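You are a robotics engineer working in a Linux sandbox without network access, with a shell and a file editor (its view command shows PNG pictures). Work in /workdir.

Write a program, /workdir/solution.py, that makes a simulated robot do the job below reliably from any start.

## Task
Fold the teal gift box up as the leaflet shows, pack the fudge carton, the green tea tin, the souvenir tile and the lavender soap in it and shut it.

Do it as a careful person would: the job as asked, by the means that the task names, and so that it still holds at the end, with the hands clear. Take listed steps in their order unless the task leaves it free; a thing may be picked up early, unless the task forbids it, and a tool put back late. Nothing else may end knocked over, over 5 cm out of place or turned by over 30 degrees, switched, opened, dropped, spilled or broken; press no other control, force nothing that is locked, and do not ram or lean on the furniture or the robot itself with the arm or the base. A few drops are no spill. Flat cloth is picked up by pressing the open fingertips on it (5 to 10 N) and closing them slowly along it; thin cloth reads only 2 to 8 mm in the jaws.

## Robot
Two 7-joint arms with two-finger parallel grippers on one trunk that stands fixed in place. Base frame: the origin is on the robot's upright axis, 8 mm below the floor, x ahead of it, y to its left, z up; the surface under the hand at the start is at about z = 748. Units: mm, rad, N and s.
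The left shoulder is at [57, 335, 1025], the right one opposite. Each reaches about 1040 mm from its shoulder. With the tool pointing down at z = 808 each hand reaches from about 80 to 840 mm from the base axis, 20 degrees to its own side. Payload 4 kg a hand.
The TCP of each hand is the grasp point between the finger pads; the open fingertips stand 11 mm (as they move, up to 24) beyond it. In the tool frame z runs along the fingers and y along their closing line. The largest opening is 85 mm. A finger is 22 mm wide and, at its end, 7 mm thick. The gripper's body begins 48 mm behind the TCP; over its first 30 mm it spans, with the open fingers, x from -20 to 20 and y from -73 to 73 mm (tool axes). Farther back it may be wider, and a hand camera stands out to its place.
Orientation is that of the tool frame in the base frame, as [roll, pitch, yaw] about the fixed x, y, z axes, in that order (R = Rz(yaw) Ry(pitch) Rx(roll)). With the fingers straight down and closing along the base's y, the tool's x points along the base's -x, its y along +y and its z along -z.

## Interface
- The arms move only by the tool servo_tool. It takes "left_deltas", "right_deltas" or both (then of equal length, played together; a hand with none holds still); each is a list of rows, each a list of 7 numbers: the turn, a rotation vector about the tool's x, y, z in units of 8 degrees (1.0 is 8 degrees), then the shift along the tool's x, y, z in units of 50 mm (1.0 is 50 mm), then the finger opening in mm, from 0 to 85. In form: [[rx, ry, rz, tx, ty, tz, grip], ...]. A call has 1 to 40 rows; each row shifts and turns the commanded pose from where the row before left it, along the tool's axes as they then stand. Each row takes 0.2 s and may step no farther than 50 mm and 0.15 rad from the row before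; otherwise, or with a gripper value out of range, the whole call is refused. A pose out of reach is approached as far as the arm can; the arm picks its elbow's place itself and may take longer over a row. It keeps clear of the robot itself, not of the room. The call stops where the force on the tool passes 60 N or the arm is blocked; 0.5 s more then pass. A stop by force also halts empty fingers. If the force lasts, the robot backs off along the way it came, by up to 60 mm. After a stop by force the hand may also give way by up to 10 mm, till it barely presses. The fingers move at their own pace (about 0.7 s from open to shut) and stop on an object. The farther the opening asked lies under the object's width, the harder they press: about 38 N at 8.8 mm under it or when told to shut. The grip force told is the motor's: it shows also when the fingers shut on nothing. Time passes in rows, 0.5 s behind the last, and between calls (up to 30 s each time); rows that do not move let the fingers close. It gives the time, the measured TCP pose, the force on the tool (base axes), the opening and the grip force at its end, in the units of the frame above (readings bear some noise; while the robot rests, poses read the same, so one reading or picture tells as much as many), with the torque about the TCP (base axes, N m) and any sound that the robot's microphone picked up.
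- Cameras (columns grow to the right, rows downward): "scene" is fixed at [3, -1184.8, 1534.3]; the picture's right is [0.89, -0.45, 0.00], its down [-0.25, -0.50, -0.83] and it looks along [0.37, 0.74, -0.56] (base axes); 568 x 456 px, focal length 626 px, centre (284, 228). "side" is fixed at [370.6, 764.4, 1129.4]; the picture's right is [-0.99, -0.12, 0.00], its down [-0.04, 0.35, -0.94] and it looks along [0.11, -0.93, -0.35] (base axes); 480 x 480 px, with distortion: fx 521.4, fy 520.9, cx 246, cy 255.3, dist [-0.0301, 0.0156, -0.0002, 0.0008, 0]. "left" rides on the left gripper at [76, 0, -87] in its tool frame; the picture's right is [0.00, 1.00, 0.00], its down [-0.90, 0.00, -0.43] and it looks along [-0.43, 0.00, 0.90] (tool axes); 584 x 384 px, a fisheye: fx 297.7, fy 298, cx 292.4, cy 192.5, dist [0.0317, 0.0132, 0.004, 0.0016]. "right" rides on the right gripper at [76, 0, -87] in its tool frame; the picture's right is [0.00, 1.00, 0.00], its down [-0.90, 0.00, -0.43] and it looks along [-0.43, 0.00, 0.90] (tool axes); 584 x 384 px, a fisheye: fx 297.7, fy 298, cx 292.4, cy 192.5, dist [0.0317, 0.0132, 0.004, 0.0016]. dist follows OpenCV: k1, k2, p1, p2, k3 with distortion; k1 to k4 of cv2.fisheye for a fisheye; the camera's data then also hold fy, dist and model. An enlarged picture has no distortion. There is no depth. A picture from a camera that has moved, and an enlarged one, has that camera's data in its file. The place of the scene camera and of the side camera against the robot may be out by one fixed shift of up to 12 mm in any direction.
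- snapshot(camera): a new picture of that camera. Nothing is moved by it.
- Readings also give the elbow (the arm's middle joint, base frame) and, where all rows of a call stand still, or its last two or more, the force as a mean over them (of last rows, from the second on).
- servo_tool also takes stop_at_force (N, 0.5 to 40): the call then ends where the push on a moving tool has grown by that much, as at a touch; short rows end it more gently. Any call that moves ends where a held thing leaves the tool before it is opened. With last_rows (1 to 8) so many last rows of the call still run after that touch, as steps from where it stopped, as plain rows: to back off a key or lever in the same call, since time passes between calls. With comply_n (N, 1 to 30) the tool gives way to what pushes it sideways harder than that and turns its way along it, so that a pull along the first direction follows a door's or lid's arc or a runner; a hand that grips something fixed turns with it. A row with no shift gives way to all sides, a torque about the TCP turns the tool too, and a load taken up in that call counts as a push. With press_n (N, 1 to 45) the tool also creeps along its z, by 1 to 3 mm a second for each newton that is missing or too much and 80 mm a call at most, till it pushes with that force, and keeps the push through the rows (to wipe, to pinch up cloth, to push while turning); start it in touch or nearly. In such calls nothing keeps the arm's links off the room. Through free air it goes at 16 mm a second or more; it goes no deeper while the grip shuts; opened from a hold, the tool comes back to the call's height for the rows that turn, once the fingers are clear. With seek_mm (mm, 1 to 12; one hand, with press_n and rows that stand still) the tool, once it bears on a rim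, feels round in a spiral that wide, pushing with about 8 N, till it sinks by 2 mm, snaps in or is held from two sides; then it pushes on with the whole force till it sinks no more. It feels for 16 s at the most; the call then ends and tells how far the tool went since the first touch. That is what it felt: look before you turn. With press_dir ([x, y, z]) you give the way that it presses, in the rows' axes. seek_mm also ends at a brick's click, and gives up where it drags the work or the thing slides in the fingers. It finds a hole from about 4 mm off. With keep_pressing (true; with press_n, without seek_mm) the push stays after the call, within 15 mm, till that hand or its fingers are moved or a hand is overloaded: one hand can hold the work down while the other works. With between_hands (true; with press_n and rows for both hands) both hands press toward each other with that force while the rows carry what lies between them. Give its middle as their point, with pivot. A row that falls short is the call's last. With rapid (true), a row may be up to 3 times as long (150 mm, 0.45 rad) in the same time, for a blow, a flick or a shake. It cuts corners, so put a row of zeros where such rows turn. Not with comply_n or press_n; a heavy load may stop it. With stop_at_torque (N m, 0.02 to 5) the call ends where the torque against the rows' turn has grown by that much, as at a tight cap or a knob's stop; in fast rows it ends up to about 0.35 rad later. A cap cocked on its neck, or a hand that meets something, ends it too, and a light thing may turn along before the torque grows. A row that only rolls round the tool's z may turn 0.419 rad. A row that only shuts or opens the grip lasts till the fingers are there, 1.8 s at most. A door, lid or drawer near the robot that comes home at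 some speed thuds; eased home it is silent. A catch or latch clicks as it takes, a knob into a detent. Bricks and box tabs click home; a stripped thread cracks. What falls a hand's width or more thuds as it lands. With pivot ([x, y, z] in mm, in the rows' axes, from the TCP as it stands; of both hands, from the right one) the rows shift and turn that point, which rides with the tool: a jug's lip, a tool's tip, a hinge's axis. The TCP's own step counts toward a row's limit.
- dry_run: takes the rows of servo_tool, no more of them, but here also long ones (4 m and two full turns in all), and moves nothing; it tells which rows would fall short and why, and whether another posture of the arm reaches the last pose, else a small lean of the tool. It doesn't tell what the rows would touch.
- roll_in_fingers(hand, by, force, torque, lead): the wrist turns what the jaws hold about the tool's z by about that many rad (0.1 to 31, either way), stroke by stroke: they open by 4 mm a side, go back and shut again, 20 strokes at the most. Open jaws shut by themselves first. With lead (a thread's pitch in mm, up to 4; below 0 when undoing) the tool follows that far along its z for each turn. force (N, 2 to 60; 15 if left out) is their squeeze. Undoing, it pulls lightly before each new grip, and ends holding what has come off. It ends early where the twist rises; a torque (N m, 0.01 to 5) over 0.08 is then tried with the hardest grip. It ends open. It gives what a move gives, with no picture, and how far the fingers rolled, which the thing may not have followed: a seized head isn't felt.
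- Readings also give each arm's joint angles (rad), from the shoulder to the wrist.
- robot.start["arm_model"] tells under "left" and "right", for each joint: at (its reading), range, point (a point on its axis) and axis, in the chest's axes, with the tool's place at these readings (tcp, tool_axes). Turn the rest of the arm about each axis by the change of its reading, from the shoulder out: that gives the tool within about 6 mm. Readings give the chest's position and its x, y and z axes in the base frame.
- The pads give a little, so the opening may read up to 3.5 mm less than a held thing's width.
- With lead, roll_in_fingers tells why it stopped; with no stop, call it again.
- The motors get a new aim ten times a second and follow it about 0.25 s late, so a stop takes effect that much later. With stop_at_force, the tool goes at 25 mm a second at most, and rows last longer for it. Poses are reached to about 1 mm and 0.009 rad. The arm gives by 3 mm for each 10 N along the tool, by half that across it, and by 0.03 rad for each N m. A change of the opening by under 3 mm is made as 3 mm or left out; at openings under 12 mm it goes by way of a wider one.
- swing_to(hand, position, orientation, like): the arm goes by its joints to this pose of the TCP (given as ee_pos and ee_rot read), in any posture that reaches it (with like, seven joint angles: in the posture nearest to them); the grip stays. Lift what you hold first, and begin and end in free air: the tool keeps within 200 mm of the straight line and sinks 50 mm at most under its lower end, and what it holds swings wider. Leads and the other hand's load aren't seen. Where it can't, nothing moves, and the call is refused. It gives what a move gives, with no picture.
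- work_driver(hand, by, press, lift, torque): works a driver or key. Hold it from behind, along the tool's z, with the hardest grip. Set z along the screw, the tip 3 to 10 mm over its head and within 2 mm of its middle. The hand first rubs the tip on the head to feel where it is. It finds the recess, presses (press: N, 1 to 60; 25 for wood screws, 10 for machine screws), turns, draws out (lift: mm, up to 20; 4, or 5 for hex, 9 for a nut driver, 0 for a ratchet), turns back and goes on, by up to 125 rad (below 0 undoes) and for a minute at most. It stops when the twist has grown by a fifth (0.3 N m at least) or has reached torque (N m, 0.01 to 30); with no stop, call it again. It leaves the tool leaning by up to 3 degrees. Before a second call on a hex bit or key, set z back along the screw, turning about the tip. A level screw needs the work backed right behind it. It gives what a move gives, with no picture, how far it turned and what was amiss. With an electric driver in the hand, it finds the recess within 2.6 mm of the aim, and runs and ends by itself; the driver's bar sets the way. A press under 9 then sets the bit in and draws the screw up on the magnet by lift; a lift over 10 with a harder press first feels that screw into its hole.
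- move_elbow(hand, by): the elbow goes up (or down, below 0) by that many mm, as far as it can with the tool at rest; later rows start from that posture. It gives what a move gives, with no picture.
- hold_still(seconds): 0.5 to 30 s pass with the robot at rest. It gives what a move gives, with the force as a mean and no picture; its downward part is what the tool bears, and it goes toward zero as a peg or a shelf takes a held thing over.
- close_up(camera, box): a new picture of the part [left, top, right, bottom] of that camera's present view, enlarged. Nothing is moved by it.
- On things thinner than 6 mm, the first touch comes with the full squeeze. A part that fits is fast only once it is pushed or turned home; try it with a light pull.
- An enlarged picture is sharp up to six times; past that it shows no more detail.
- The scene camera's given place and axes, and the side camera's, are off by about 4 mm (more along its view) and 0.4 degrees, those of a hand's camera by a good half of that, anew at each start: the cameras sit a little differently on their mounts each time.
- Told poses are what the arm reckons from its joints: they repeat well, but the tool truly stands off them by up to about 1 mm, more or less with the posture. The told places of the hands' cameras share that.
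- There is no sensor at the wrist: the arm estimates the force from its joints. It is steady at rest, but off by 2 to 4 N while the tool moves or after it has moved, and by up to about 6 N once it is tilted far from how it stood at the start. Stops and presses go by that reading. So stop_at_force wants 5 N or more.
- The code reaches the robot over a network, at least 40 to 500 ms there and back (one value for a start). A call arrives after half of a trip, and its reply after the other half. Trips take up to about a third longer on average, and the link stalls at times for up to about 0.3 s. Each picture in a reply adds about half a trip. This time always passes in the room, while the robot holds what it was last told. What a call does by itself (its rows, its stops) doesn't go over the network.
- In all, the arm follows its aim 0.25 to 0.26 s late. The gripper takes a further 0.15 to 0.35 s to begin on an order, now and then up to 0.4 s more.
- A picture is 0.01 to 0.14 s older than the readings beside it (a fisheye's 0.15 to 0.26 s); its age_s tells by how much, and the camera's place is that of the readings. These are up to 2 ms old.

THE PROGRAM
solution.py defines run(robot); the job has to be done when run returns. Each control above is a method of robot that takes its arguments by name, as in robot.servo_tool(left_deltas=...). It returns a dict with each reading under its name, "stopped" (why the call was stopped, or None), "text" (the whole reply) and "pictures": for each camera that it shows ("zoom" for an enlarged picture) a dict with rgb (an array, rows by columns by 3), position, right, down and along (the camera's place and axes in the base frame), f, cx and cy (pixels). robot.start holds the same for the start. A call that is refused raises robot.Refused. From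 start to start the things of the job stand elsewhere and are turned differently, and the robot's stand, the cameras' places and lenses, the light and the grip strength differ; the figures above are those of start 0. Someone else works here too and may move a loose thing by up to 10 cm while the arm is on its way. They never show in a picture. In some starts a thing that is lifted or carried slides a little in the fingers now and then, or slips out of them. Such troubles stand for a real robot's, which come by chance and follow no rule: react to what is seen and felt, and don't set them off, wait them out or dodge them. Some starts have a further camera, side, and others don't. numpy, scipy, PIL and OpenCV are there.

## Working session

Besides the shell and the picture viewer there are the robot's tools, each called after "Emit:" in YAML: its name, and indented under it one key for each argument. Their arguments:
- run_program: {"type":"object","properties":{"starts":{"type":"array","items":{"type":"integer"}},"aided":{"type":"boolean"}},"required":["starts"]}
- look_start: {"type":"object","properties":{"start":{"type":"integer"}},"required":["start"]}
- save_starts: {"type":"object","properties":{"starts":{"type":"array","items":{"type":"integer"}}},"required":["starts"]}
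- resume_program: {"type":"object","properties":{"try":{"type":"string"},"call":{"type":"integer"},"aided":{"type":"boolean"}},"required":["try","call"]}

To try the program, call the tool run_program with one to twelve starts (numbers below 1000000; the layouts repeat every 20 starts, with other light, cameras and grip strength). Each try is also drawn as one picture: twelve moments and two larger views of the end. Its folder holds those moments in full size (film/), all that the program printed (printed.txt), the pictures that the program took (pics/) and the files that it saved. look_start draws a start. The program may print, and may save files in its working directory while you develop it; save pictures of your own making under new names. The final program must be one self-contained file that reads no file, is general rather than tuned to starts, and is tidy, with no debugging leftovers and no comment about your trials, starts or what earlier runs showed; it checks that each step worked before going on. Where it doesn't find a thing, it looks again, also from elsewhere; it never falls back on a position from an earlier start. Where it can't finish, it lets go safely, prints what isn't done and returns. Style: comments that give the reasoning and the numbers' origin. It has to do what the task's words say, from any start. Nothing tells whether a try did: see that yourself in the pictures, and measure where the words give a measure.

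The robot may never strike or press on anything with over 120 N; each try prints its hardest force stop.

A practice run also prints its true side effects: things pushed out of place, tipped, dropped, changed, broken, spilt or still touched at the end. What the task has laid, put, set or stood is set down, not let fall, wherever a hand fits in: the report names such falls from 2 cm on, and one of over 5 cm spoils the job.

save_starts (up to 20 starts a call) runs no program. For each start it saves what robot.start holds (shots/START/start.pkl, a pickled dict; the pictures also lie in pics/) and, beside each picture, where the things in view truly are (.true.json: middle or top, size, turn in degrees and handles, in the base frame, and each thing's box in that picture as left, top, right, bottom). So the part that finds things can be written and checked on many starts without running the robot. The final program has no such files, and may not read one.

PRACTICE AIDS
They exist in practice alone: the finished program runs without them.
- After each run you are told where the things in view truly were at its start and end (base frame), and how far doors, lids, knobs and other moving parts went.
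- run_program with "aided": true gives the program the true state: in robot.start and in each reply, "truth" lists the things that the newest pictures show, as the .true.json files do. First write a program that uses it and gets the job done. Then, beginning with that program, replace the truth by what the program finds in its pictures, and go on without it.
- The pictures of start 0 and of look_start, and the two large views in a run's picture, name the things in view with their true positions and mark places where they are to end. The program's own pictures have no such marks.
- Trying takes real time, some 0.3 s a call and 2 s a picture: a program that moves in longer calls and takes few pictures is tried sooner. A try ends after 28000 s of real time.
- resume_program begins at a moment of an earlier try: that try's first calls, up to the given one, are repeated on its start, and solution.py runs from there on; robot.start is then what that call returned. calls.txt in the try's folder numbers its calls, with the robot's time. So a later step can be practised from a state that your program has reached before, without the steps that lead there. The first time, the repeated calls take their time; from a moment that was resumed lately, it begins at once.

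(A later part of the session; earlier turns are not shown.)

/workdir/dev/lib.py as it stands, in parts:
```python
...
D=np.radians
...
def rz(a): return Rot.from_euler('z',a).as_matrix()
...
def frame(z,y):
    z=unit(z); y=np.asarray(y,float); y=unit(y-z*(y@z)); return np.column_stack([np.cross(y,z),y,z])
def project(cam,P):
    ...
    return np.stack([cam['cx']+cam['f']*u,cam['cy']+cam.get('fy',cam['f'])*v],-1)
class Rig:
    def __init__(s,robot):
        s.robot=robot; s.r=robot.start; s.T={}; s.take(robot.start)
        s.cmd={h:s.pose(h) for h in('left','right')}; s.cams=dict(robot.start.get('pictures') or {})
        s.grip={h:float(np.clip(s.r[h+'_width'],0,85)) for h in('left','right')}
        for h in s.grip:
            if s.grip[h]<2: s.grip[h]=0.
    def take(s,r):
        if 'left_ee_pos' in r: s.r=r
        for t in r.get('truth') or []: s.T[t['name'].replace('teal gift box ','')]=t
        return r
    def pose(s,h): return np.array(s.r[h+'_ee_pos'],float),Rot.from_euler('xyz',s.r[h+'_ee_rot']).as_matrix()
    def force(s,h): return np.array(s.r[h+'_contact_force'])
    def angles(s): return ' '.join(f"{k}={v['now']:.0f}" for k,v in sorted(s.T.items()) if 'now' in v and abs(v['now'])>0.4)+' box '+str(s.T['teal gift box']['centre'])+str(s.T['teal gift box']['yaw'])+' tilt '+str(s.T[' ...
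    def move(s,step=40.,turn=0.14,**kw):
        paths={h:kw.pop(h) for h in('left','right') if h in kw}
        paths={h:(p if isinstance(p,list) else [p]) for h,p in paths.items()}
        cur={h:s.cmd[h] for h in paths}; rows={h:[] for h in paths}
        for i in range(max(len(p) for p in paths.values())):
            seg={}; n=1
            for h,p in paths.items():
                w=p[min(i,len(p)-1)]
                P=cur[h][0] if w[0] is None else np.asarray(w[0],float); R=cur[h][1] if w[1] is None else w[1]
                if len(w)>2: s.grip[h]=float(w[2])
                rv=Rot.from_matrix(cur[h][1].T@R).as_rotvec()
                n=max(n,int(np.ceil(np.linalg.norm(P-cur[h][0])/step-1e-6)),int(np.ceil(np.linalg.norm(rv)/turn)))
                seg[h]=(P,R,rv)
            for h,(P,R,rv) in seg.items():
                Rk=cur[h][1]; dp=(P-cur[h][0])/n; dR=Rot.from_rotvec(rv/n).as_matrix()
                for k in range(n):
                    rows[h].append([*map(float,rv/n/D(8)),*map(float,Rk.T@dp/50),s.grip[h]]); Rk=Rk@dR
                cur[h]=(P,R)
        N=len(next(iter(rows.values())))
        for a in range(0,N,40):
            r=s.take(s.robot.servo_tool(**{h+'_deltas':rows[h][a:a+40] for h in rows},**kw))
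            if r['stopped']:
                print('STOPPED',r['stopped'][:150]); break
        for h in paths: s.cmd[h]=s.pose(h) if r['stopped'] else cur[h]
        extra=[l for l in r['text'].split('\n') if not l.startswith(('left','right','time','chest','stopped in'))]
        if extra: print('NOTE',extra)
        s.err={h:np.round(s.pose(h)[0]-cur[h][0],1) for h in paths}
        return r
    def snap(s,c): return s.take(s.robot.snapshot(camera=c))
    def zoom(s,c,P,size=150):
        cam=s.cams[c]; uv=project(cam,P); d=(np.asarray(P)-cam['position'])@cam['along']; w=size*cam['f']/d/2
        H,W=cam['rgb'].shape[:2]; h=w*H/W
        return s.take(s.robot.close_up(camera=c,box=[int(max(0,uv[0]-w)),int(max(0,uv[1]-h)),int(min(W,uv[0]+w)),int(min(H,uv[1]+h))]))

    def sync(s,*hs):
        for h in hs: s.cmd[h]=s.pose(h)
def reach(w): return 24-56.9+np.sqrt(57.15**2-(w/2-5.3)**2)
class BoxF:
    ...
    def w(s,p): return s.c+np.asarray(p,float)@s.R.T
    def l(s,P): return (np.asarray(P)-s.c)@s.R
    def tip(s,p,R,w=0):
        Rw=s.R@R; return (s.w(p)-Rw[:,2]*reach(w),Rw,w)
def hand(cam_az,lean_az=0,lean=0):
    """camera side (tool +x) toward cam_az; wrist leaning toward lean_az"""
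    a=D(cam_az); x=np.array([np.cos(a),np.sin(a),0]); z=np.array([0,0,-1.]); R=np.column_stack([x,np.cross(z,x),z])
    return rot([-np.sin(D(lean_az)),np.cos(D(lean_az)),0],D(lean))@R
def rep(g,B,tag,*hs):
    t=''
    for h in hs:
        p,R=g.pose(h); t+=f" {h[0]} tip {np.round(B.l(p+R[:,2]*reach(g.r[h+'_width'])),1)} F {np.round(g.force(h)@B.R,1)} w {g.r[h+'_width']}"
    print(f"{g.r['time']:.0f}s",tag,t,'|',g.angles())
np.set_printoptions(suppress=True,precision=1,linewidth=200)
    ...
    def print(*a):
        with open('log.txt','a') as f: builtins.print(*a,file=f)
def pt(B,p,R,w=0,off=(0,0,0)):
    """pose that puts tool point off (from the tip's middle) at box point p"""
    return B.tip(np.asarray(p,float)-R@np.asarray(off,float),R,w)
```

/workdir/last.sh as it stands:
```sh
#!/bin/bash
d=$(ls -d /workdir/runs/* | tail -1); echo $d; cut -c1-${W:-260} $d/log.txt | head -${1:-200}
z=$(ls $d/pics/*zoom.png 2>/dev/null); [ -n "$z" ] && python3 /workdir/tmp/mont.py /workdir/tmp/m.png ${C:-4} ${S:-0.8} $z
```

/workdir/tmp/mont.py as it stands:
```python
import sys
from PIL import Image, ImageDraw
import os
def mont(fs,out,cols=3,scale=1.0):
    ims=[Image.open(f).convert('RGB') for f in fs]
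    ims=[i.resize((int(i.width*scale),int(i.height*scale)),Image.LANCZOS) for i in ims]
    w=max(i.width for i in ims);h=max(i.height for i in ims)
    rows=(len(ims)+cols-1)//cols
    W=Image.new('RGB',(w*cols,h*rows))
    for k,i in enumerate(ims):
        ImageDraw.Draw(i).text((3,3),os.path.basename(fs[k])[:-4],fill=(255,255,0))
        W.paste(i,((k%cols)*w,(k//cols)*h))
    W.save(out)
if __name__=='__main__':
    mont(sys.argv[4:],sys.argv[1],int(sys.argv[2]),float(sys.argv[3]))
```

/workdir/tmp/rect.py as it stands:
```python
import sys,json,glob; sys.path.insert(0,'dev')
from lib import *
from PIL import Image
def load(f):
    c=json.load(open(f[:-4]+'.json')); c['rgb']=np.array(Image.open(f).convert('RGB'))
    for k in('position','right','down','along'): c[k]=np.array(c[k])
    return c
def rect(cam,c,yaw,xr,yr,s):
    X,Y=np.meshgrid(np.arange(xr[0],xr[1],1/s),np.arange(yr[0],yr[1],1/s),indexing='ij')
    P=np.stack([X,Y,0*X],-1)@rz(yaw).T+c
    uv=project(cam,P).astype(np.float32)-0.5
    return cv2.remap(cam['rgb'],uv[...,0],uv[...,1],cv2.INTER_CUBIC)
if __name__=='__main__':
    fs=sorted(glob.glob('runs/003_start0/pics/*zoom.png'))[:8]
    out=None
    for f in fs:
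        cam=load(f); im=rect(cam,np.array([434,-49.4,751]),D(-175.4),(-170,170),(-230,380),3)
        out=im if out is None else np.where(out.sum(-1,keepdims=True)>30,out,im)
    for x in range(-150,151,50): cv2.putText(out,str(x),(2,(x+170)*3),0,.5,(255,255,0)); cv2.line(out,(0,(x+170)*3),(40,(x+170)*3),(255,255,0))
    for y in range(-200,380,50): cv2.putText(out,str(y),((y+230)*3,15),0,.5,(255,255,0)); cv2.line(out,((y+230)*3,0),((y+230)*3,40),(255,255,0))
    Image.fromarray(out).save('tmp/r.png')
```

Emit:
run_program:
  starts: [0]
  aided: true

```text
start 0: the program ran to its end; ended at 108 s after 33 calls; force stops 0; side effects: gr box is still touched; picture: runs/009_start0/film.png
truly, at the start (base frame, mm): teal gift box middle [434.0, -49.0, 750.0], turned -175.0 degrees; fudge carton middle [442.0, 276.0, 758.0], turned -109.0 degrees; teal gift box inside top [434.0, -51.0, 751.0], turned -175.0 degrees; green tea tin middle [688.0, 128.0, 759.0], turned 38.0 degrees; souvenir tile middle [597.0, 207.0, 756.0], turned 145.0 degrees; lavender soap middle [480.0, -574.0, 758.0], turned -66.0 degrees; teal gift box lid middle [452.0, -272.0, 750.0], turned to 0.0 degrees (shut 90.0, open 0.0); teal gift box left lid wing middle [560.0, -267.0, 750.0], turned to 0.0 degrees (shut 90.0, open 0.0); teal gift box back wall middle [443.0, -163.0, 750.0], turned to -0.0 degrees (shut 90.0, open 0.0); teal gift box lid flap middle [460.0, -376.0, 750.0], turned to 0.0 degrees (shut 90.0, open 0.0); teal gift box right lid wing middle [344.0, -284.0, 750.0], turned to 0.0 degrees (shut 90.0, open 0.0); teal gift box left back ear middle [561.0, -152.0, 750.0], turned to 0.0 degrees (shut 90.0, open 0.0); teal gift box inner wall middle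 [419.0, 126.0, 750.0], turned to -0.0 degrees (shut 90.0, open 0.0); teal gift box right back ear middle [324.0, -171.0, 750.0], turned to 0.0 degrees (shut 90.0, open 0.0); teal gift box wall top middle [422.0, 95.0, 750.0], turned to -0.0 degrees (shut 90.0, open 0.0); teal gift box left front ear middle [543.0, 73.0, 750.0], turned to -0.0 degrees (shut 90.0, open 0.0)
truly, at the end (base frame, mm): teal gift box middle [433.0, -52.0, 750.0], turned -176.0 degrees; fudge carton middle [442.0, 276.0, 758.0], turned -109.0 degrees; teal gift box inside top [433.0, -53.0, 751.0], turned -176.0 degrees; green tea tin middle [688.0, 128.0, 759.0], turned 38.0 degrees; souvenir tile middle [597.0, 207.0, 756.0], turned 145.0 degrees; lavender soap middle [480.0, -574.0, 758.0], turned -66.0 degrees; teal gift box left side middle [550.0, -43.0, 759.0], turned to 20.4 degrees (shut 90.0, open 0.0); teal gift box right side middle [314.0, -61.0, 750.0], turned to 0.0 degrees (shut 90.0, open 0.0); teal gift box left back ear middle [559.0, -155.0, 759.0], turned to -0.0 degrees (shut 90.0, open 0.0); teal gift box back wall middle [442.0, -166.0, 750.0], turned to 0.0 degrees (shut 90.0, open 0.0); teal gift box front wall middle [424.0, 62.0, 750.0], turned to 0.0 degrees (shut 90.0, open 0.0); teal gift box left front ear middle [542.0, 70.0, 759.0], turned to -0.0 degrees (shut 90.0, open 0.0); teal gift box right back ear middle [323.0, -173.0, 750.0], turned to 0.0 degrees (shut 90.0, open 0.0); teal gift box right front ear middle [306.0, 52.0, 750.0], turned to 0.0 degrees (shut 90.0, open 0.0); teal gift box wall top middle [422.0, 93.0, 750.0], turned to -0.0 degrees (shut 90.0, open 0.0); teal gift box inner wall middle [420.0, 123.0, 750.0], turned to -0.0 degrees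 (shut 90.0, open 0.0)
truly, parts that move: teal gift box lid turns from 90 (shut) to 0 (open) degrees: 0 at the start, 0 to 0 on the way, 0 at the end; teal gift box left lid wing turns from 90 (shut) to 0 (open) degrees: 0 at the start, 0 to 0 on the way, 0 at the end; teal gift box back wall turns from 90 (shut) to 0 (open) degrees: -0 at the start, -0 to -0 on the way, 0 at the end; teal gift box lid flap turns from 90 (shut) to 0 (open) degrees: 0 at the start, 0 to 0 on the way, 0 at the end; teal gift box right lid wing turns from 90 (shut) to 0 (open) degrees: 0 at the start, 0 to 0 on the way, 0 at the end; teal gift box left back ear turns from 90 (shut) to 0 (open) degrees: 0 at the start, 0 to 0 on the way, -0 at the end; teal gift box inner wall turns from 90 (shut) to 0 (open) degrees: -0 at the start, -0 to -0 on the way, -0 at the end; teal gift box right back ear turns from 90 (shut) to 0 (open) degrees: 0 at the start, 0 to 0 on the way, 0 at the end
```

```bash
cd /workdir; ./last.sh
```

```text
/workdir/runs/009_start0
[[ 0.  -1.   0.1]
 [-1.  -0.  -0. ]
 [ 0.  -0.1 -1. ]]
{'right': array([ 0.1, -0.3,  0.2])}
{'left': array([0.6, 0.5, 0.1])}
{'left': array([0.6, 0.6, 0.2]), 'right': array([0.1, 0.5, 0.5])}
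11s hold  l tip [43.7  0.6  7.3] F [ 5.  -4.7 32.6] w 85.3 |  box [434.0, -49.0, 750.0]-175.0 tilt 0
14s   r tip [-115.4   10.5    3.1] F [ 0.9 -0.6  2.3] w 70.5 |  box [434.0, -49.0, 750.0]-175.0 tilt 0
15s   r tip [-109.9   10.9    4.3] F [-7.6 -0.5  1. ] w 71.6 | left side=2 box [433.0, -50.0, 750.0]-175.0 tilt 0
17s   r tip [-108.    12.6    5.7] F [-14.5  -1.    1.2] w 72.5 | left side=3 box [433.0, -50.0, 750.0]-176.0 tilt 0
19s 5  r tip [-107.5   13.     9.7] F [-12.8  -0.2   0.3] w 72.5 | left side=8 box [433.0, -51.0, 750.0]-176.0 tilt 0
20s 10  r tip [-106.7   13.    13.8] F [-12.3   1.1   0.4] w 72.5 | left side=12 box [432.0, -51.0, 750.0]-176.0 tilt 0
22s 15  r tip [-105.5   13.1   17.4] F [-12.    0.1   0.3] w 72.5 | left side=16 box [432.0, -51.0, 750.0]-176.0 tilt 0
23s 20  r tip [-104.3   13.2   21.6] F [-11.9   1.4   0.3] w 71.9 | left side=20 box [432.0, -51.0, 750.0]-176.0 tilt 0
25s 25  r tip [-102.8   13.2   25.7] F [-10.1   1.4   0.7] w 71.9 | left side=25 box [432.0, -51.0, 750.0]-176.0 tilt 0
27s 30  r tip [-100.3   13.    30. ] F [-9.4  0.8  2.4] w 71.9 | left side=30 box [432.0, -51.0, 750.0]-176.0 tilt 0
28s 40  r tip [-95.4  13.3  37.2] F [-9.1  3.1  2.7] w 71.9 | left side=39 box [432.0, -51.0, 750.0]-176.0 tilt 0
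30s -115  r tip [-89.7  13.2  42.3] F [-12.3   1.9   7.2] w 72.5 | left side=47 box [432.0, -51.0, 750.0]-176.0 tilt 0
33s rel  | left side=20 box [432.0, -51.0, 750.0]-176.0 tilt 0
36s -104  r tip [-69.4  10.1  35.8] F [ 1.3 -0.5  0.9] w 70.5 | left side=20 box [432.0, -51.0, 750.0]-176.0 tilt 0
38s rel  | left side=20 box [432.0, -51.0, 750.0]-176.0 tilt 0
41s -93  r tip [-58.3  10.3  35.4] F [ 0.9 -0.1  1. ] w 70.5 | left side=20 box [432.0, -51.0, 750.0]-176.0 tilt 0
44s rel  | left side=20 box [432.0, -51.0, 750.0]-176.0 tilt 0
49s wait  | left side=20 box [432.0, -51.0, 750.0]-176.0 tilt 0
53s -84  r tip [-49.7  10.2  35.7] F [ 1.1 -0.2  1.5] w 70.5 | left side=20 box [432.0, -51.0, 750.0]-176.0 tilt 0
56s rel  | left side=20 box [432.0, -51.0, 750.0]-176.0 tilt 0
62s wait  | left side=20 box [433.0, -51.0, 750.0]-176.0 tilt 0
67s -74  r tip [-39.4  10.2  35.7] F [ 1.9 -0.7  1. ] w 70.5 | left side=20 box [433.0, -51.0, 750.0]-176.0 tilt 0
70s rel  | left side=20 box [433.0, -51.0, 750.0]-176.0 tilt 0
76s wait  | left side=20 box [433.0, -51.0, 750.0]-176.0 tilt 0
107s wait  | left side=20 box [433.0, -52.0, 750.0]-176.0 tilt 0
107s pic  | left side=20 box [433.0, -52.0, 750.0]-176.0 tilt 0
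```

```bash
cd /workdir; sed -n 17,21p runs/009_start0/calls.txt
python3 - <<'E'
s=open('dev/lib.py').read()
s=s.replace("        cam=s.cams[c];","        if c not in s.cams: s.cams[c]=s.snap(c)['pictures'][c]\n        cam=s.cams[c];")
open('dev/lib.py','w').write(s)
E
cat > dev/e3.py <<'E'
def run(robot):
    g=Rig(robot); g.grip['left']=80
    import os
    print(os.getcwd())
    B=BoxF([432.4,-51,748],D(-175.8))
    RR=hand(-90,180,45)
    g.move(right=[B.tip([-150,10,60],hand(-90,180,4),70),B.tip([-170,10,50],RR),B.tip([-160,10,9],RR)]); print(g.err)
    g.move(right=B.tip([-135,10,9],RR),step=4); rep(g,B,'under','right')
    def P(a,r=35): 
        a=D(a); return B.tip([-91.5-r*np.cos(a)-9*np.sin(a),10,1.5+r*np.sin(a)-9*np.cos(a)],hand(-90,180,np.interp(a,D([30,90]),[45,30])))
    a0=40
    for a in (70,90,110,125,140):
        g.move(right=[P(b) for b in np.arange(a0,a+1,5)],step=6); rep(g,B,a,'right')
        g.move(right=[P(b) for b in np.arange(a,a-51,-10) if b>=30],step=10); rep(g,B,'rel'); a0=max(30,a-50)
        g.take(robot.hold_still(seconds=5)); rep(g,B,'wait')
    g.take(robot.hold_still(seconds=30)); rep(g,B,'wait')
    g.zoom('side',B.w([-80,0,30]),260); rep(g,B,'pic')
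E
cat dev/lib.py dev/e3.py > solution.py
```

```text
17 28.1 s servo_tool
18 28.4 s close_up
19 29.9 s servo_tool
20 32.6 s servo_tool
21 35.6 s servo_tool
```

Emit:
resume_program:
  try: "009_start0"
  call: 20
  aided: true

```text
start 0: the program ran to its end; ended at 129 s after 20 calls; force stops 0; side effects: gr box is still touched; picture: runs/010_start0/film.png
truly, at the start (base frame, mm): teal gift box middle [434.0, -49.0, 750.0], turned -175.0 degrees; fudge carton middle [442.0, 276.0, 758.0], turned -109.0 degrees; teal gift box inside top [434.0, -51.0, 751.0], turned -175.0 degrees; green tea tin middle [688.0, 128.0, 759.0], turned 38.0 degrees; souvenir tile middle [597.0, 207.0, 756.0], turned 145.0 degrees; lavender soap middle [480.0, -574.0, 758.0], turned -66.0 degrees; teal gift box lid middle [452.0, -272.0, 750.0], turned to 0.0 degrees (shut 90.0, open 0.0); teal gift box left lid wing middle [560.0, -267.0, 750.0], turned to 0.0 degrees (shut 90.0, open 0.0); teal gift box back wall middle [443.0, -163.0, 750.0], turned to -0.0 degrees (shut 90.0, open 0.0); teal gift box lid flap middle [460.0, -376.0, 750.0], turned to 0.0 degrees (shut 90.0, open 0.0); teal gift box right lid wing middle [344.0, -284.0, 750.0], turned to 0.0 degrees (shut 90.0, open 0.0); teal gift box left back ear middle [561.0, -152.0, 750.0], turned to 0.0 degrees (shut 90.0, open 0.0); teal gift box inner wall middle [419.0, 126.0, 750.0], turned to -0.0 degrees (shut 90.0, open 0.0); teal gift box right back ear middle [324.0, -171.0, 750.0], turned to 0.0 degrees (shut 90.0, open 0.0); teal gift box wall top middle [422.0, 95.0, 750.0], turned to -0.0 degrees (shut 90.0, open 0.0); teal gift box left front ear middle [543.0, 73.0, 750.0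], turned to -0.0 degrees (shut 90.0, open 0.0)
truly, at the end (base frame, mm): teal gift box middle [433.0, -52.0, 750.0], turned -176.0 degrees; fudge carton middle [442.0, 276.0, 758.0], turned -109.0 degrees; teal gift box inside top [433.0, -54.0, 751.0], turned -176.0 degrees; green tea tin middle [688.0, 128.0, 759.0], turned 38.0 degrees; souvenir tile middle [597.0, 207.0, 756.0], turned 145.0 degrees; lavender soap middle [480.0, -574.0, 758.0], turned -66.0 degrees; teal gift box left side middle [550.0, -43.0, 759.0], turned to 20.4 degrees (shut 90.0, open 0.0); teal gift box right side middle [314.0, -61.0, 750.0], turned to 0.0 degrees (shut 90.0, open 0.0); teal gift box left back ear middle [559.0, -155.0, 759.0], turned to -0.0 degrees (shut 90.0, open 0.0); teal gift box back wall middle [442.0, -166.0, 750.0], turned to 0.0 degrees (shut 90.0, open 0.0); teal gift box front wall middle [425.0, 62.0, 750.0], turned to 0.0 degrees (shut 90.0, open 0.0); teal gift box right back ear middle [323.0, -173.0, 750.0], turned to 0.0 degrees (shut 90.0, open 0.0); teal gift box right front ear middle [306.0, 51.0, 750.0], turned to 0.0 degrees (shut 90.0, open 0.0); teal gift box left front ear middle [542.0, 69.0, 759.0], turned to -0.0 degrees (shut 90.0, open 0.0); teal gift box wall top middle [422.0, 93.0, 750.0], turned to -0.0 degrees (shut 90.0, open 0.0); teal gift box inner wall middle [420.0, 123.0, 750.0], turned to -0.0 degrees (shut 90.0, open 0.0)
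truly, parts that move: teal gift box lid turns from 90 (shut) to 0 (open) degrees: 0 at the start, 0 to 0 on the way, 0 at the end; teal gift box left lid wing turns from 90 (shut) to 0 (open) degrees: 0 at the start, 0 to 0 on the way, 0 at the end; teal gift box back wall turns from 90 (shut) to 0 (open) degrees: -0 at the start, -0 to -0 on the way, 0 at the end; teal gift box lid flap turns from 90 (shut) to 0 (open) degrees: 0 at the start, 0 to 0 on the way, 0 at the end; teal gift box right lid wing turns from 90 (shut) to 0 (open) degrees: 0 at the start, 0 to 0 on the way, 0 at the end; teal gift box left back ear turns from 90 (shut) to 0 (open) degrees: 0 at the start, 0 to 0 on the way, -0 at the end; teal gift box inner wall turns from 90 (shut) to 0 (open) degrees: -0 at the start, -0 to -0 on the way, -0 at the end; teal gift box right back ear turns from 90 (shut) to 0 (open) degrees: 0 at the start, 0 to 0 on the way, 0 at the end
```

```bash
cd /workdir; ./last.sh
```

```text
/workdir/runs/010_start0
/workdir/runs/010_start0
{'right': array([-8.6, -1.4, 44.8])}
38s under  r tip [-134.4   10.4   40.6] F [-0.3 -0.9  1.1] w 0.0 | left side=20 box [432.0, -51.0, 750.0]-176.0 tilt 0
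41s 70  r tip [-105.2   10.9   52.8] F [ 1.1 -0.6  0.7] w 0.0 | left side=20 box [432.0, -51.0, 750.0]-176.0 tilt 0
43s rel  | left side=20 box [432.0, -51.0, 750.0]-176.0 tilt 0
49s wait  | left side=20 box [432.0, -51.0, 750.0]-176.0 tilt 0
52s 90  r tip [-92.6  10.7  53.6] F [0.7 0.1 0.9] w 0.0 | left side=20 box [432.0, -51.0, 750.0]-176.0 tilt 0
54s rel  | left side=20 box [432.0, -51.0, 750.0]-176.0 tilt 0
60s wait  | left side=20 box [432.0, -51.0, 750.0]-176.0 tilt 0
65s 110  r tip [-78.9  11.   49.3] F [0.5 0.1 0.7] w 0.0 | left side=20 box [433.0, -51.0, 750.0]-176.0 tilt 0
67s rel  | left side=20 box [433.0, -51.0, 750.0]-176.0 tilt 0
73s wait  | left side=20 box [433.0, -51.0, 750.0]-176.0 tilt 0
77s 125  r tip [-71.6  11.1  44.3] F [ 1.  -0.1  0.2] w 0.0 | left side=20 box [433.0, -51.0, 750.0]-176.0 tilt 0
79s rel  | left side=20 box [433.0, -51.0, 750.0]-176.0 tilt 0
85s wait  | left side=20 box [433.0, -51.0, 750.0]-176.0 tilt 0
88s 140  r tip [-64.4  10.4  37.2] F [ 0.9 -0.6  1.4] w 0.0 | left side=20 box [433.0, -51.0, 750.0]-176.0 tilt 0
91s rel  | left side=20 box [433.0, -51.0, 750.0]-176.0 tilt 0
96s wait  | left side=20 box [433.0, -51.0, 750.0]-176.0 tilt 0
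127s wait  | left side=20 box [433.0, -52.0, 750.0]-176.0 tilt 0
127s pic  | left side=20 box [433.0, -52.0, 750.0]-176.0 tilt 0
```

```bash
cd /workdir
python3 - <<'E'
s=open('dev/lib.py').read()
a=s.index('    def move(s'); b=s.index('    def snap(s')
s=s[:a]+'''    def move(s,step=40.,turn=0.14,**kw):
        paths={h:kw.pop(h) for h in('left','right') if h in kw}
        paths={h:(p if isinstance(p,list) else [p]) for h,p in paths.items()}
        cur={h:s.cmd[h] for h in paths}; rows={h:[] for h in paths}
        for i in range(max(len(p) for p in paths.values())):
            seg={}; n=1
            for h,p in paths.items():
                w=p[min(i,len(p)-1)]
                P=cur[h][0] if w[0] is None else np.asarray(w[0],float); R=cur[h][1] if w[1] is None else w[1]
                if len(w)>2: s.grip[h]=float(w[2])
                a0,a1=split(h,cur[h][1]),split(h,R)
                Rs=[join(a0+(a1-a0)*k/8) for k in range(9)]
                ang=8*max(Rot.from_matrix(Rs[k].T@Rs[k+1]).magnitude() for k in range(8))
                n=max(n,int(np.ceil(np.linalg.norm(P-cur[h][0])/step-1e-6)),int(np.ceil(ang/turn)))
                seg[h]=(P,a0,a1)
            for h,(P,a0,a1) in seg.items():
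                Rk=cur[h][1]; dp=(P-cur[h][0])/n
                for k in range(n):
                    Rn=join(a0+(a1-a0)*(k+1)/n); rv=Rot.from_matrix(Rk.T@Rn).as_rotvec()
                    rows[h].append([*map(float,rv/D(8)),*map(float,Rk.T@dp/50),s.grip[h]]); Rk=Rn
                cur[h]=(P,Rk)
        N=len(next(iter(rows.values())))
        for a in range(0,N,40):
            r=s.take(s.robot.servo_tool(**{h+'_deltas':rows[h][a:a+40] for h in rows},**kw))
            extra=[l for l in r['text'].split('\\n') if not l.startswith(('left_','right_','left j','right j','time','chest'))]
            if extra: print('NOTE',extra)
            if r['stopped']: break
        for h in paths: s.cmd[h]=s.pose(h) if r['stopped'] else cur[h]
        s.err={h:np.round(s.pose(h)[0]-cur[h][0],1) for h in paths}
        return r
    def free(s,**kw):
        r=s.move(**kw)
        for h,e in s.err.items():
            if np.linalg.norm(e)>2.5: print('SHORT',h,e,s.r[h+'_joint angles']); s.sync(h)
        return r
'''+s[b:]
s=s.replace('class Rig:','''DOWN=np.diag([1.,-1,-1])
def join(a): return Rot.from_rotvec([a[1],a[2],0]).as_matrix()@rz(a[0])@DOWN
def split(h,R):
    ax=np.cross([0,0,-1.],R[:,2]); n=np.linalg.norm(ax); v=ax/max(n,1e-12)*np.arctan2(n,-R[2,2])
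    x=Rot.from_rotvec(-v).apply(R[:,0]); mid=D(-45 if h=='left' else 45)
    return np.array([mid+(np.arctan2(x[1],x[0])-mid+np.pi)%(2*np.pi)-np.pi,v[0],v[1]])
class Rig:''')
s=s.replace("""print(f"{g.r['time']:.0f}s",tag""","""print(f"#{g.n} {g.r['time']:.0f}s",tag""")
s=s.replace("    def take(s,r):\n","    n=-1\n    def take(s,r):\n        s.n+=1\n")
s=s.replace("""f"{k}={v['now']:.0f}" """,'''f"{''.join(w[0] for w in k.split())}={v['now']:.0f}" ''')
open('dev/lib.py','w').write(s)
E
cat > dev/steps.py <<'E'
def boxf(g,z):
    b=g.T['teal gift box']; return BoxF([*b['centre'][:2],z],D(b['yaw']))
def side(g,B,sx,over=118,y=20):
    R=hand(0 if sx>0 else 180)
    def P(u,z): return B.tip([sx*(91.5+11+u),y,z],R)
    g.free(left=[P(63,90),P(63,10)])
    g.move(left=[P(61,-2),P(55,-2),P(44,-2.5)],step=3); rep(g,B,'edge','left')
    path=[]
    for a in range(5,71,5):
        pre=np.interp(a,[0,20,45,70],[11,11,6,3]); 
        path.append(P(55*np.cos(D(a))+1.5*np.sin(D(a))-pre,55*np.sin(D(a))-np.interp(a,[0,45,70],[2.5,3,6])))
    g.move(left=path,step=6); rep(g,B,'70','left')
    def Q(a): 
        z=36; return P((z-1.5)/np.tan(D(a))+1.5/np.sin(D(a))-3,z)
    g.move(left=[P(8,42),Q(90),Q(over)],step=5); rep(g,B,'over','left')
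    g.move(left=[P(15,38),P(15,90)],step=12); rep(g,B,'rel')
def ear(g,B,h,sx,sy,over=120):
    def P(a,z=18,r=38,gap=0):
        a=D(a); d=np.array([-sx*np.sin(a),sy*np.cos(a),0]); n=np.array([sx*np.cos(a),sy*np.sin(a),0])
        R=hand(180)
        ext=11*abs(n[0])+8*abs(n[1])
        return B.tip(np.array([sx*91.5,sy*83.3,z])+d*r+n*(ext+1.5+gap),R)
    g.free(**{h:[P(0,90,gap=10),P(0,gap=10)]})
    g.move(**{h:[P(a) for a in range(0,over+1,10)]},step=8); rep(g,B,'ear',h)
    g.move(**{h:[P(over-20),P(75),P(75,90)]},step=14); rep(g,B,'rel')
E
cat > dev/e4.py <<'E'
def run(robot):
    g=Rig(robot); B=boxf(g,739)
    RB=hand(-90,90,30)
    g.free(right=[B.tip([0,40,70],RB,40),B.tip([0,40,16],RB,40)])
    g.move(right=B.tip([0,40,-10],RB,40),step=4); rep(g,B,'hold','right')
    g.zoom('scene',B.w([0,-30,30]),400)
    side(g,B,-1); g.zoom('side',B.w([0,-30,60]),400)
    side(g,B,1,over=126); g.zoom('side',B.w([0,-30,30]),300)
    ear(g,B,'left',1,-1); ear(g,B,'left',-1,-1,130)
    g.zoom('side',B.w([0,-30,30]),300);g.zoom('scene',B.w([0,-30,30]),400)
E
cat dev/lib.py dev/steps.py dev/e4.py > solution.py; cat shots/11/pics/000_side.json
```

```text
{"position": [29.1, -796.0, 1256.7], "right": [0.9054, -0.4245, 0.0], "down": [-0.193, -0.4116, -0.8907], "along": [0.3781, 0.8065, -0.4546], "f": 428.6, "cx": 246.0, "cy": 255.3, "fy": 428.2, "dist": [-0.0301, 0.0156, -0.0002, 0.0008, 0], "model": "radial", "age_s": 0.042}
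```

Emit:
run_program:
  starts: [11]
  aided: true

```text
start 11: the program ran to its end; ended at 67 s after 24 calls; force stops 3, the hardest at 68 N; side effects: gr box is still touched; picture: runs/011_start11/film.png
truly, at the start (base frame, mm): teal gift box middle [467.0, 40.0, 740.0], turned -178.0 degrees; fudge carton middle [498.0, 310.0, 749.0], turned -111.0 degrees; teal gift box inside top [467.0, 38.0, 742.0], turned -178.0 degrees; green tea tin middle [289.0, 285.0, 749.0], turned -66.0 degrees; souvenir tile middle [628.0, 226.0, 747.0], turned 78.0 degrees; lavender soap middle [474.0, -396.0, 749.0], turned 43.0 degrees; teal gift box inner wall middle [460.0, 215.0, 740.0], turned to -0.0 degrees (shut 90.0, open 0.0); teal gift box wall top middle [461.0, 185.0, 740.0], turned to -0.0 degrees (shut 90.0, open 0.0); teal gift box front wall middle [462.0, 154.0, 740.0], turned to -0.0 degrees (shut 90.0, open 0.0); teal gift box lid middle [476.0, -184.0, 740.0], turned to 0.0 degrees (shut 90.0, open 0.0); teal gift box back wall middle [472.0, -75.0, 740.0], turned to -0.0 degrees (shut 90.0, open 0.0); teal gift box right lid wing middle [368.0, -192.0, 740.0], turned to 0.0 degrees (shut 90.0, open 0.0); teal gift box right back ear middle [353.0, -78.0, 740.0], turned to 0.0 degrees (shut 90.0, open 0.0); teal gift box left front ear middle [581.0, 157.0, 740.0], turned to -0.0 degrees (shut 90.0, open 0.0); teal gift box right front ear middle [343.0, 147.0, 740.0], turned to -0.0 degrees (shut 90.0, open 0.0); teal gift box left lid wing middle [585.0, -183.0, 740.0], turned to 0.0 degrees (shut 90.0, open 0.0)
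truly, at the end (base frame, mm): teal gift box middle [369.0, 41.0, 740.0], turned -173.0 degrees; fudge carton middle [498.0, 310.0, 749.0], turned -111.0 degrees; teal gift box inside top [369.0, 39.0, 742.0], turned -173.0 degrees; green tea tin middle [289.0, 285.0, 749.0], turned -66.0 degrees; souvenir tile middle [628.0, 226.0, 747.0], turned 78.0 degrees; lavender soap middle [474.0, -396.0, 749.0], turned 43.0 degrees; teal gift box back wall middle [383.0, -73.0, 740.0], turned to 0.0 degrees (shut 90.0, open 0.0); teal gift box right side middle [251.0, 26.0, 740.0], turned to 0.1 degrees (shut 90.0, open 0.0); teal gift box right back ear middle [264.0, -85.0, 740.0], turned to 0.1 degrees (shut 90.0, open 0.0); teal gift box left front ear middle [473.0, 166.0, 749.0], turned to -0.0 degrees (shut 90.0, open 0.0); teal gift box left side middle [486.0, 55.0, 749.0], turned to 17.8 degrees (shut 90.0, open 0.0); teal gift box left back ear middle [499.0, -57.0, 749.0], turned to 0.0 degrees (shut 90.0, open 0.0); teal gift box front wall middle [356.0, 154.0, 740.0], turned to 0.1 degrees (shut 90.0, open 0.0); teal gift box lid middle [396.0, -181.0, 740.0], turned to -0.0 degrees (shut 90.0, open 0.0); teal gift box right front ear middle [238.0, 138.0, 740.0], turned to 0.1 degrees (shut 90.0, open 0.0); teal gift box right lid wing middle [289.0, -198.0, 740.0], turned to 0.0 degrees (shut 90.0, open 0.0)
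truly, parts that move: teal gift box inner wall turns from 90 (shut) to 0 (open) degrees: -0 at the start, -0 to -0 on the way, -0 at the end; teal gift box wall top turns from 90 (shut) to 0 (open) degrees: -0 at the start, -0 to -0 on the way, -0 at the end; teal gift box front wall turns from 90 (shut) to 0 (open) degrees: -0 at the start, -0 to 0.2 on the way, 0.1 at the end; teal gift box lid turns from 90 (shut) to 0 (open) degrees: 0 at the start, 0 to 0 on the way, -0 at the end; teal gift box back wall turns from 90 (shut) to 0 (open) degrees: -0 at the start, -0 to -0 on the way, 0 at the end; teal gift box right lid wing turns from 90 (shut) to 0 (open) degrees: 0 at the start, 0 to 0 on the way, 0 at the end; teal gift box right back ear turns from 90 (shut) to 0 (open) degrees: 0 at the start, 0 to 0.1 on the way, 0.1 at the end; teal gift box left front ear turns from 90 (shut) to 0 (open) degrees: -0 at the start, -0 to -0 on the way, -0 at the end
```

```bash
cd /workdir; ./last.sh
```

```text
/workdir/runs/011_start11
#2 5s hold  r tip [-1.7 39.9  8.6] F [ 2.9  4.5 35.7] w 43.6 |  box [467.0, 40.0, 740.0]-178.0 tilt 0
#5 14s edge  l tip [-156.9   18.8    2.6] F [-17.3   0.2   0.3] w 0.0 | ls=3 box [467.0, 40.0, 740.0]-177.0 tilt 0
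#6 18s 70  l tip [-119.7   19.8   46.1] F [-0.2 -0.5  2.4] w 0.0 | ls=18 box [466.0, 40.0, 740.0]-177.0 tilt 0
#7 20s over  l tip [-82.7  19.9  36.4] F [0.  0.  0.6] w 0.0 | ls=18 box [466.0, 40.0, 740.0]-177.0 tilt 0
#8 22s rel  | ls=18 box [467.0, 40.0, 740.0]-177.0 tilt 0
NOTE ['stops so far: 1, the hardest at 68 N', 'stopped in row 18 (left hand): the force on the tool passed its limit at 68 N (the readings are from after the stop) (hand on the other arm); the commanded pose is now the measured one']
SHORT left [135.4  -6.3 100.1] [0.398, 0.641, -0.401, 1.616, 0.197, 0.895, 1.269]
NOTE ['stops so far: 1, the hardest at 68 N']
NOTE ['stops so far: 2, the hardest at 68 N', 'stopped in row 9 (left hand): the force on the tool passed its limit at 64 N (the readings are from after the stop) (hand on the other arm); the commanded pose is now the measured one']
#12 38s edge  l tip [105.9  23.4  41.7] F [-0.6 -0.3  1.7] w 0.0 | ls=18 box [382.0, 45.0, 740.0]-174.0 tilt 0
NOTE ['stops so far: 3, the hardest at 68 N', 'stopped in row 10 (left hand): the force on the tool passed its limit at 68 N (the readings are from after the stop) (hand on the other arm); the commanded pose is now the measured one']
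#13 40s 70  l tip [122.9  22.3  36.8] F [-2.6 -0.9  1.2] w 0.0 | ls=18 box [371.0, 40.0, 740.0]-174.0 tilt 0
NOTE ['stops so far: 3, the hardest at 68 N']
#14 43s over  l tip [84.3 21.7 38.9] F [18.8 -2.2  7.5] w 0.0 | ls=18 box [373.0, 40.0, 740.0]-174.0 tilt 0
NOTE ['stops so far: 3, the hardest at 68 N']
#15 45s rel  | ls=18 box [370.0, 40.0, 740.0]-173.0 tilt 0
NOTE ['stops so far: 3, the hardest at 68 N']
NOTE ['stops so far: 3, the hardest at 68 N']
#18 55s ear  l tip [ 50.8 -76.5  20.7] F [-0.5 -0.8  1. ] w 0.0 | ls=18 box [370.0, 40.0, 740.0]-173.0 tilt 0
NOTE ['stops so far: 3, the hardest at 68 N']
#19 58s rel  | ls=18 box [370.0, 40.0, 740.0]-173.0 tilt 0
NOTE ['stops so far: 3, the hardest at 68 N']
SHORT left [ 1. -1.  5.] [0.415, 0.829, 0.175, 1.497, -0.159, 0.819, -0.222]
NOTE ['stops so far: 3, the hardest at 68 N']
#21 65s ear  l tip [-52.3 -71.8  18.1] F [-0.5 -0.5  1. ] w 0.0 | ls=18 box [369.0, 40.0, 740.0]-173.0 tilt 0
NOTE ['stops so far: 3, the hardest at 68 N']
#22 67s rel  | ls=18 box [369.0, 41.0, 740.0]-173.0 tilt 0
```

```bash
cd /workdir; cat > dev/model.py <<'E'
import numpy as np, pickle, functools
from scipy.spatial.transform import Rotation as Rot
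from scipy.spatial import cKDTree
def reach(w): return 24-56.9+np.sqrt(57.15**2-(w/2-5.3)**2)
def boxpts(lo,hi,d=5):
    g=[np.linspace(a,b,max(2,int(abs(b-a)/d)+1)) for a,b in zip(lo,hi)]
    P=np.stack(np.meshgrid(*g,indexing='ij'),-1); m=np.ones(P.shape[:3],bool); m[1:-1,1:-1,1:-1]=False
    return P[m]
def bar(a,b,hx,r,d=5):
    a,b=np.array(a,float),np.array(b,float); L=np.linalg.norm(b-a); u=(b-a)/L; n=np.array([-u[1],u[0]])
    P=boxpts([-hx,-r*.7,-r],[hx,L+r*.7,r],d); yz=a+P[:,1:2]*u+P[:,2:3]*n
    return np.column_stack([P[:,0],yz])
def cyl(r0,r1,z0,z1,d=7):
    out=[]
    for t in np.linspace(0,1,int(abs(z1-z0)/d)+2):
        r=r0+(r1-r0)*t; a=np.linspace(0,2*np.pi,int(2*np.pi*r/d),endpoint=False); out.append(np.column_stack([r*np.cos(a),r*np.sin(a),0*a+z0+(z1-z0)*t]))
    return np.vstack(out)
@functools.lru_cache(None)
def handparts(w):
    t=reach(w); h=w/2; P={}
    kn=(np.interp(w,[0,45,85],[57,62,62]),np.interp(w,[0,85],[-63,-87]))
    f={'pad':boxpts([-11,h,t-37.5],[11,h+7,t],2.5),'back':boxpts([-7.5,h+7,t-40],[7.5,h+14,t-6],2.5),'foll':bar([h+7,t-44],[h+25,t-50],13.5,6.5,3),
       'coup':bar([h+25,t-50],kn,13.5,6,4),'inner':bar([h+7,t-44],[12.7,-77],19.5,5.5,4),'drv':bar(kn,[31,-83],8,7)}
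    for k,v in f.items(): P[k]=np.vstack([v,v*[1,-1,1]])
    P['palm']=np.vstack([boxpts([-15,-20,-70],[15,20,-48]),boxpts([-15,-41,-100],[15,41,-70])])
    P['body']=np.vstack([cyl(20,38,-84,-92),cyl(38,38,-92,-180),cyl(38,46,-180,-240,10),cyl(46,46,-240,-345,10)])
    P['xbox']=boxpts([-56,-18,-122],[-28,18,-77])
    P['cam']=np.vstack([boxpts([-13,-14,-26],[13,14,0])@Rot.from_euler('y',-25.5,degrees=True).as_matrix().T+[78,0,-82],boxpts([38,-5,-122],[76,5,-105])])
    P['vis']=boxpts([30,-45,-168],[84,45,-138],7)
    return P
@functools.lru_cache(None)
def handpts(w):
    P=handparts(w); return np.vstack(list(P.values())),np.concatenate([[k]*len(v) for k,v in P.items()])
class Kin:
    def __init__(s,start,h):
        m=start['arm_model'][h]; s.q0=np.array(m['at']); s.lim=np.array(m['range']); C=np.array(start['chest axes']).T; c=np.array(start['chest position'])
        s.pt=np.array(m['point'])@C.T+c; s.ax=np.array(m['axis'])@C.T; s.ax/=np.linalg.norm(s.ax,axis=1,keepdims=True); s.p=C@m['tcp']+c; s.R=Rot.from_matrix(C@np.array(m['tool_axes']).T).as_matrix()
    def fk(s,q):
        R=np.eye(3); t=np.zeros(3); pts=[];axs=[]; Q=Rot.from_rotvec(s.ax*(q-s.q0)[:,None]).as_matrix()
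        for i in range(7):
            pts.append(R@s.pt[i]+t); axs.append(R@s.ax[i]); t=t+R@(s.pt[i]-Q[i]@s.pt[i]); R=R@Q[i]
        return R@s.p+t,R@s.R,np.array(pts),np.array(axs)
    def ik(s,q,P,Rt,it=12,gain=0.0):
        q=np.array(q,float)
        for k in range(it):
            p,R,pts,axs=s.fk(q); e=np.r_[(P-p)/300,Rot.from_matrix(Rt@R.T).as_rotvec()]
            J=np.vstack([np.cross(axs,p-pts).T/300,axs.T]); Ji=J.T@np.linalg.inv(J@J.T+1e-4*np.eye(6))
            push=np.maximum(0,s.lim[:,0]+.25-q)-np.maximum(0,q-s.lim[:,1]+.25)
            dq=Ji@e+(np.eye(7)-Ji@J)@(push*.5+(gain*(s.q0-q)*[1,1,1,1,1,1,0] if k==0 else 0))
            q=np.clip(q+dq*min(1,.3/np.abs(dq).max()) if np.abs(dq).max()>0 else q,s.lim[:,0],s.lim[:,1])
            if np.abs(e).max()<3e-4 and k>1: break
        p,R,_,_=s.fk(q); return q,max(np.linalg.norm(P-p),300*Rot.from_matrix(Rt@R.T).magnitude())
E
cat > tmp/ov.py <<'E'
import sys; sys.path[:0]=['tmp','dev']
from rect import *
import model
out=[]
dn=frame([0,0,-1],[0,1,0])
for f,R,w in(('014',dn,0),('034',rz(D(90))@dn,0),('037',rz(D(90))@dn,85)):
    c=load(f'runs/003_start0/pics/{f}_zoom.png'); im=np.clip(255*(c['rgb']/255.)**.6,0,255).astype(np.uint8)
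    P=model.handpts(w)[0]@R.T+[434-6,-49,800+2]
    for u,v in project(c,P):
        if 0<=u<479 and 0<=v<479: im[int(v),int(u)]=(255,0,0)
    out.append(im)
Image.fromarray(np.hstack(out)).save('tmp/m.png')
E
python3 tmp/ov.py
```

```text
(no output)
```

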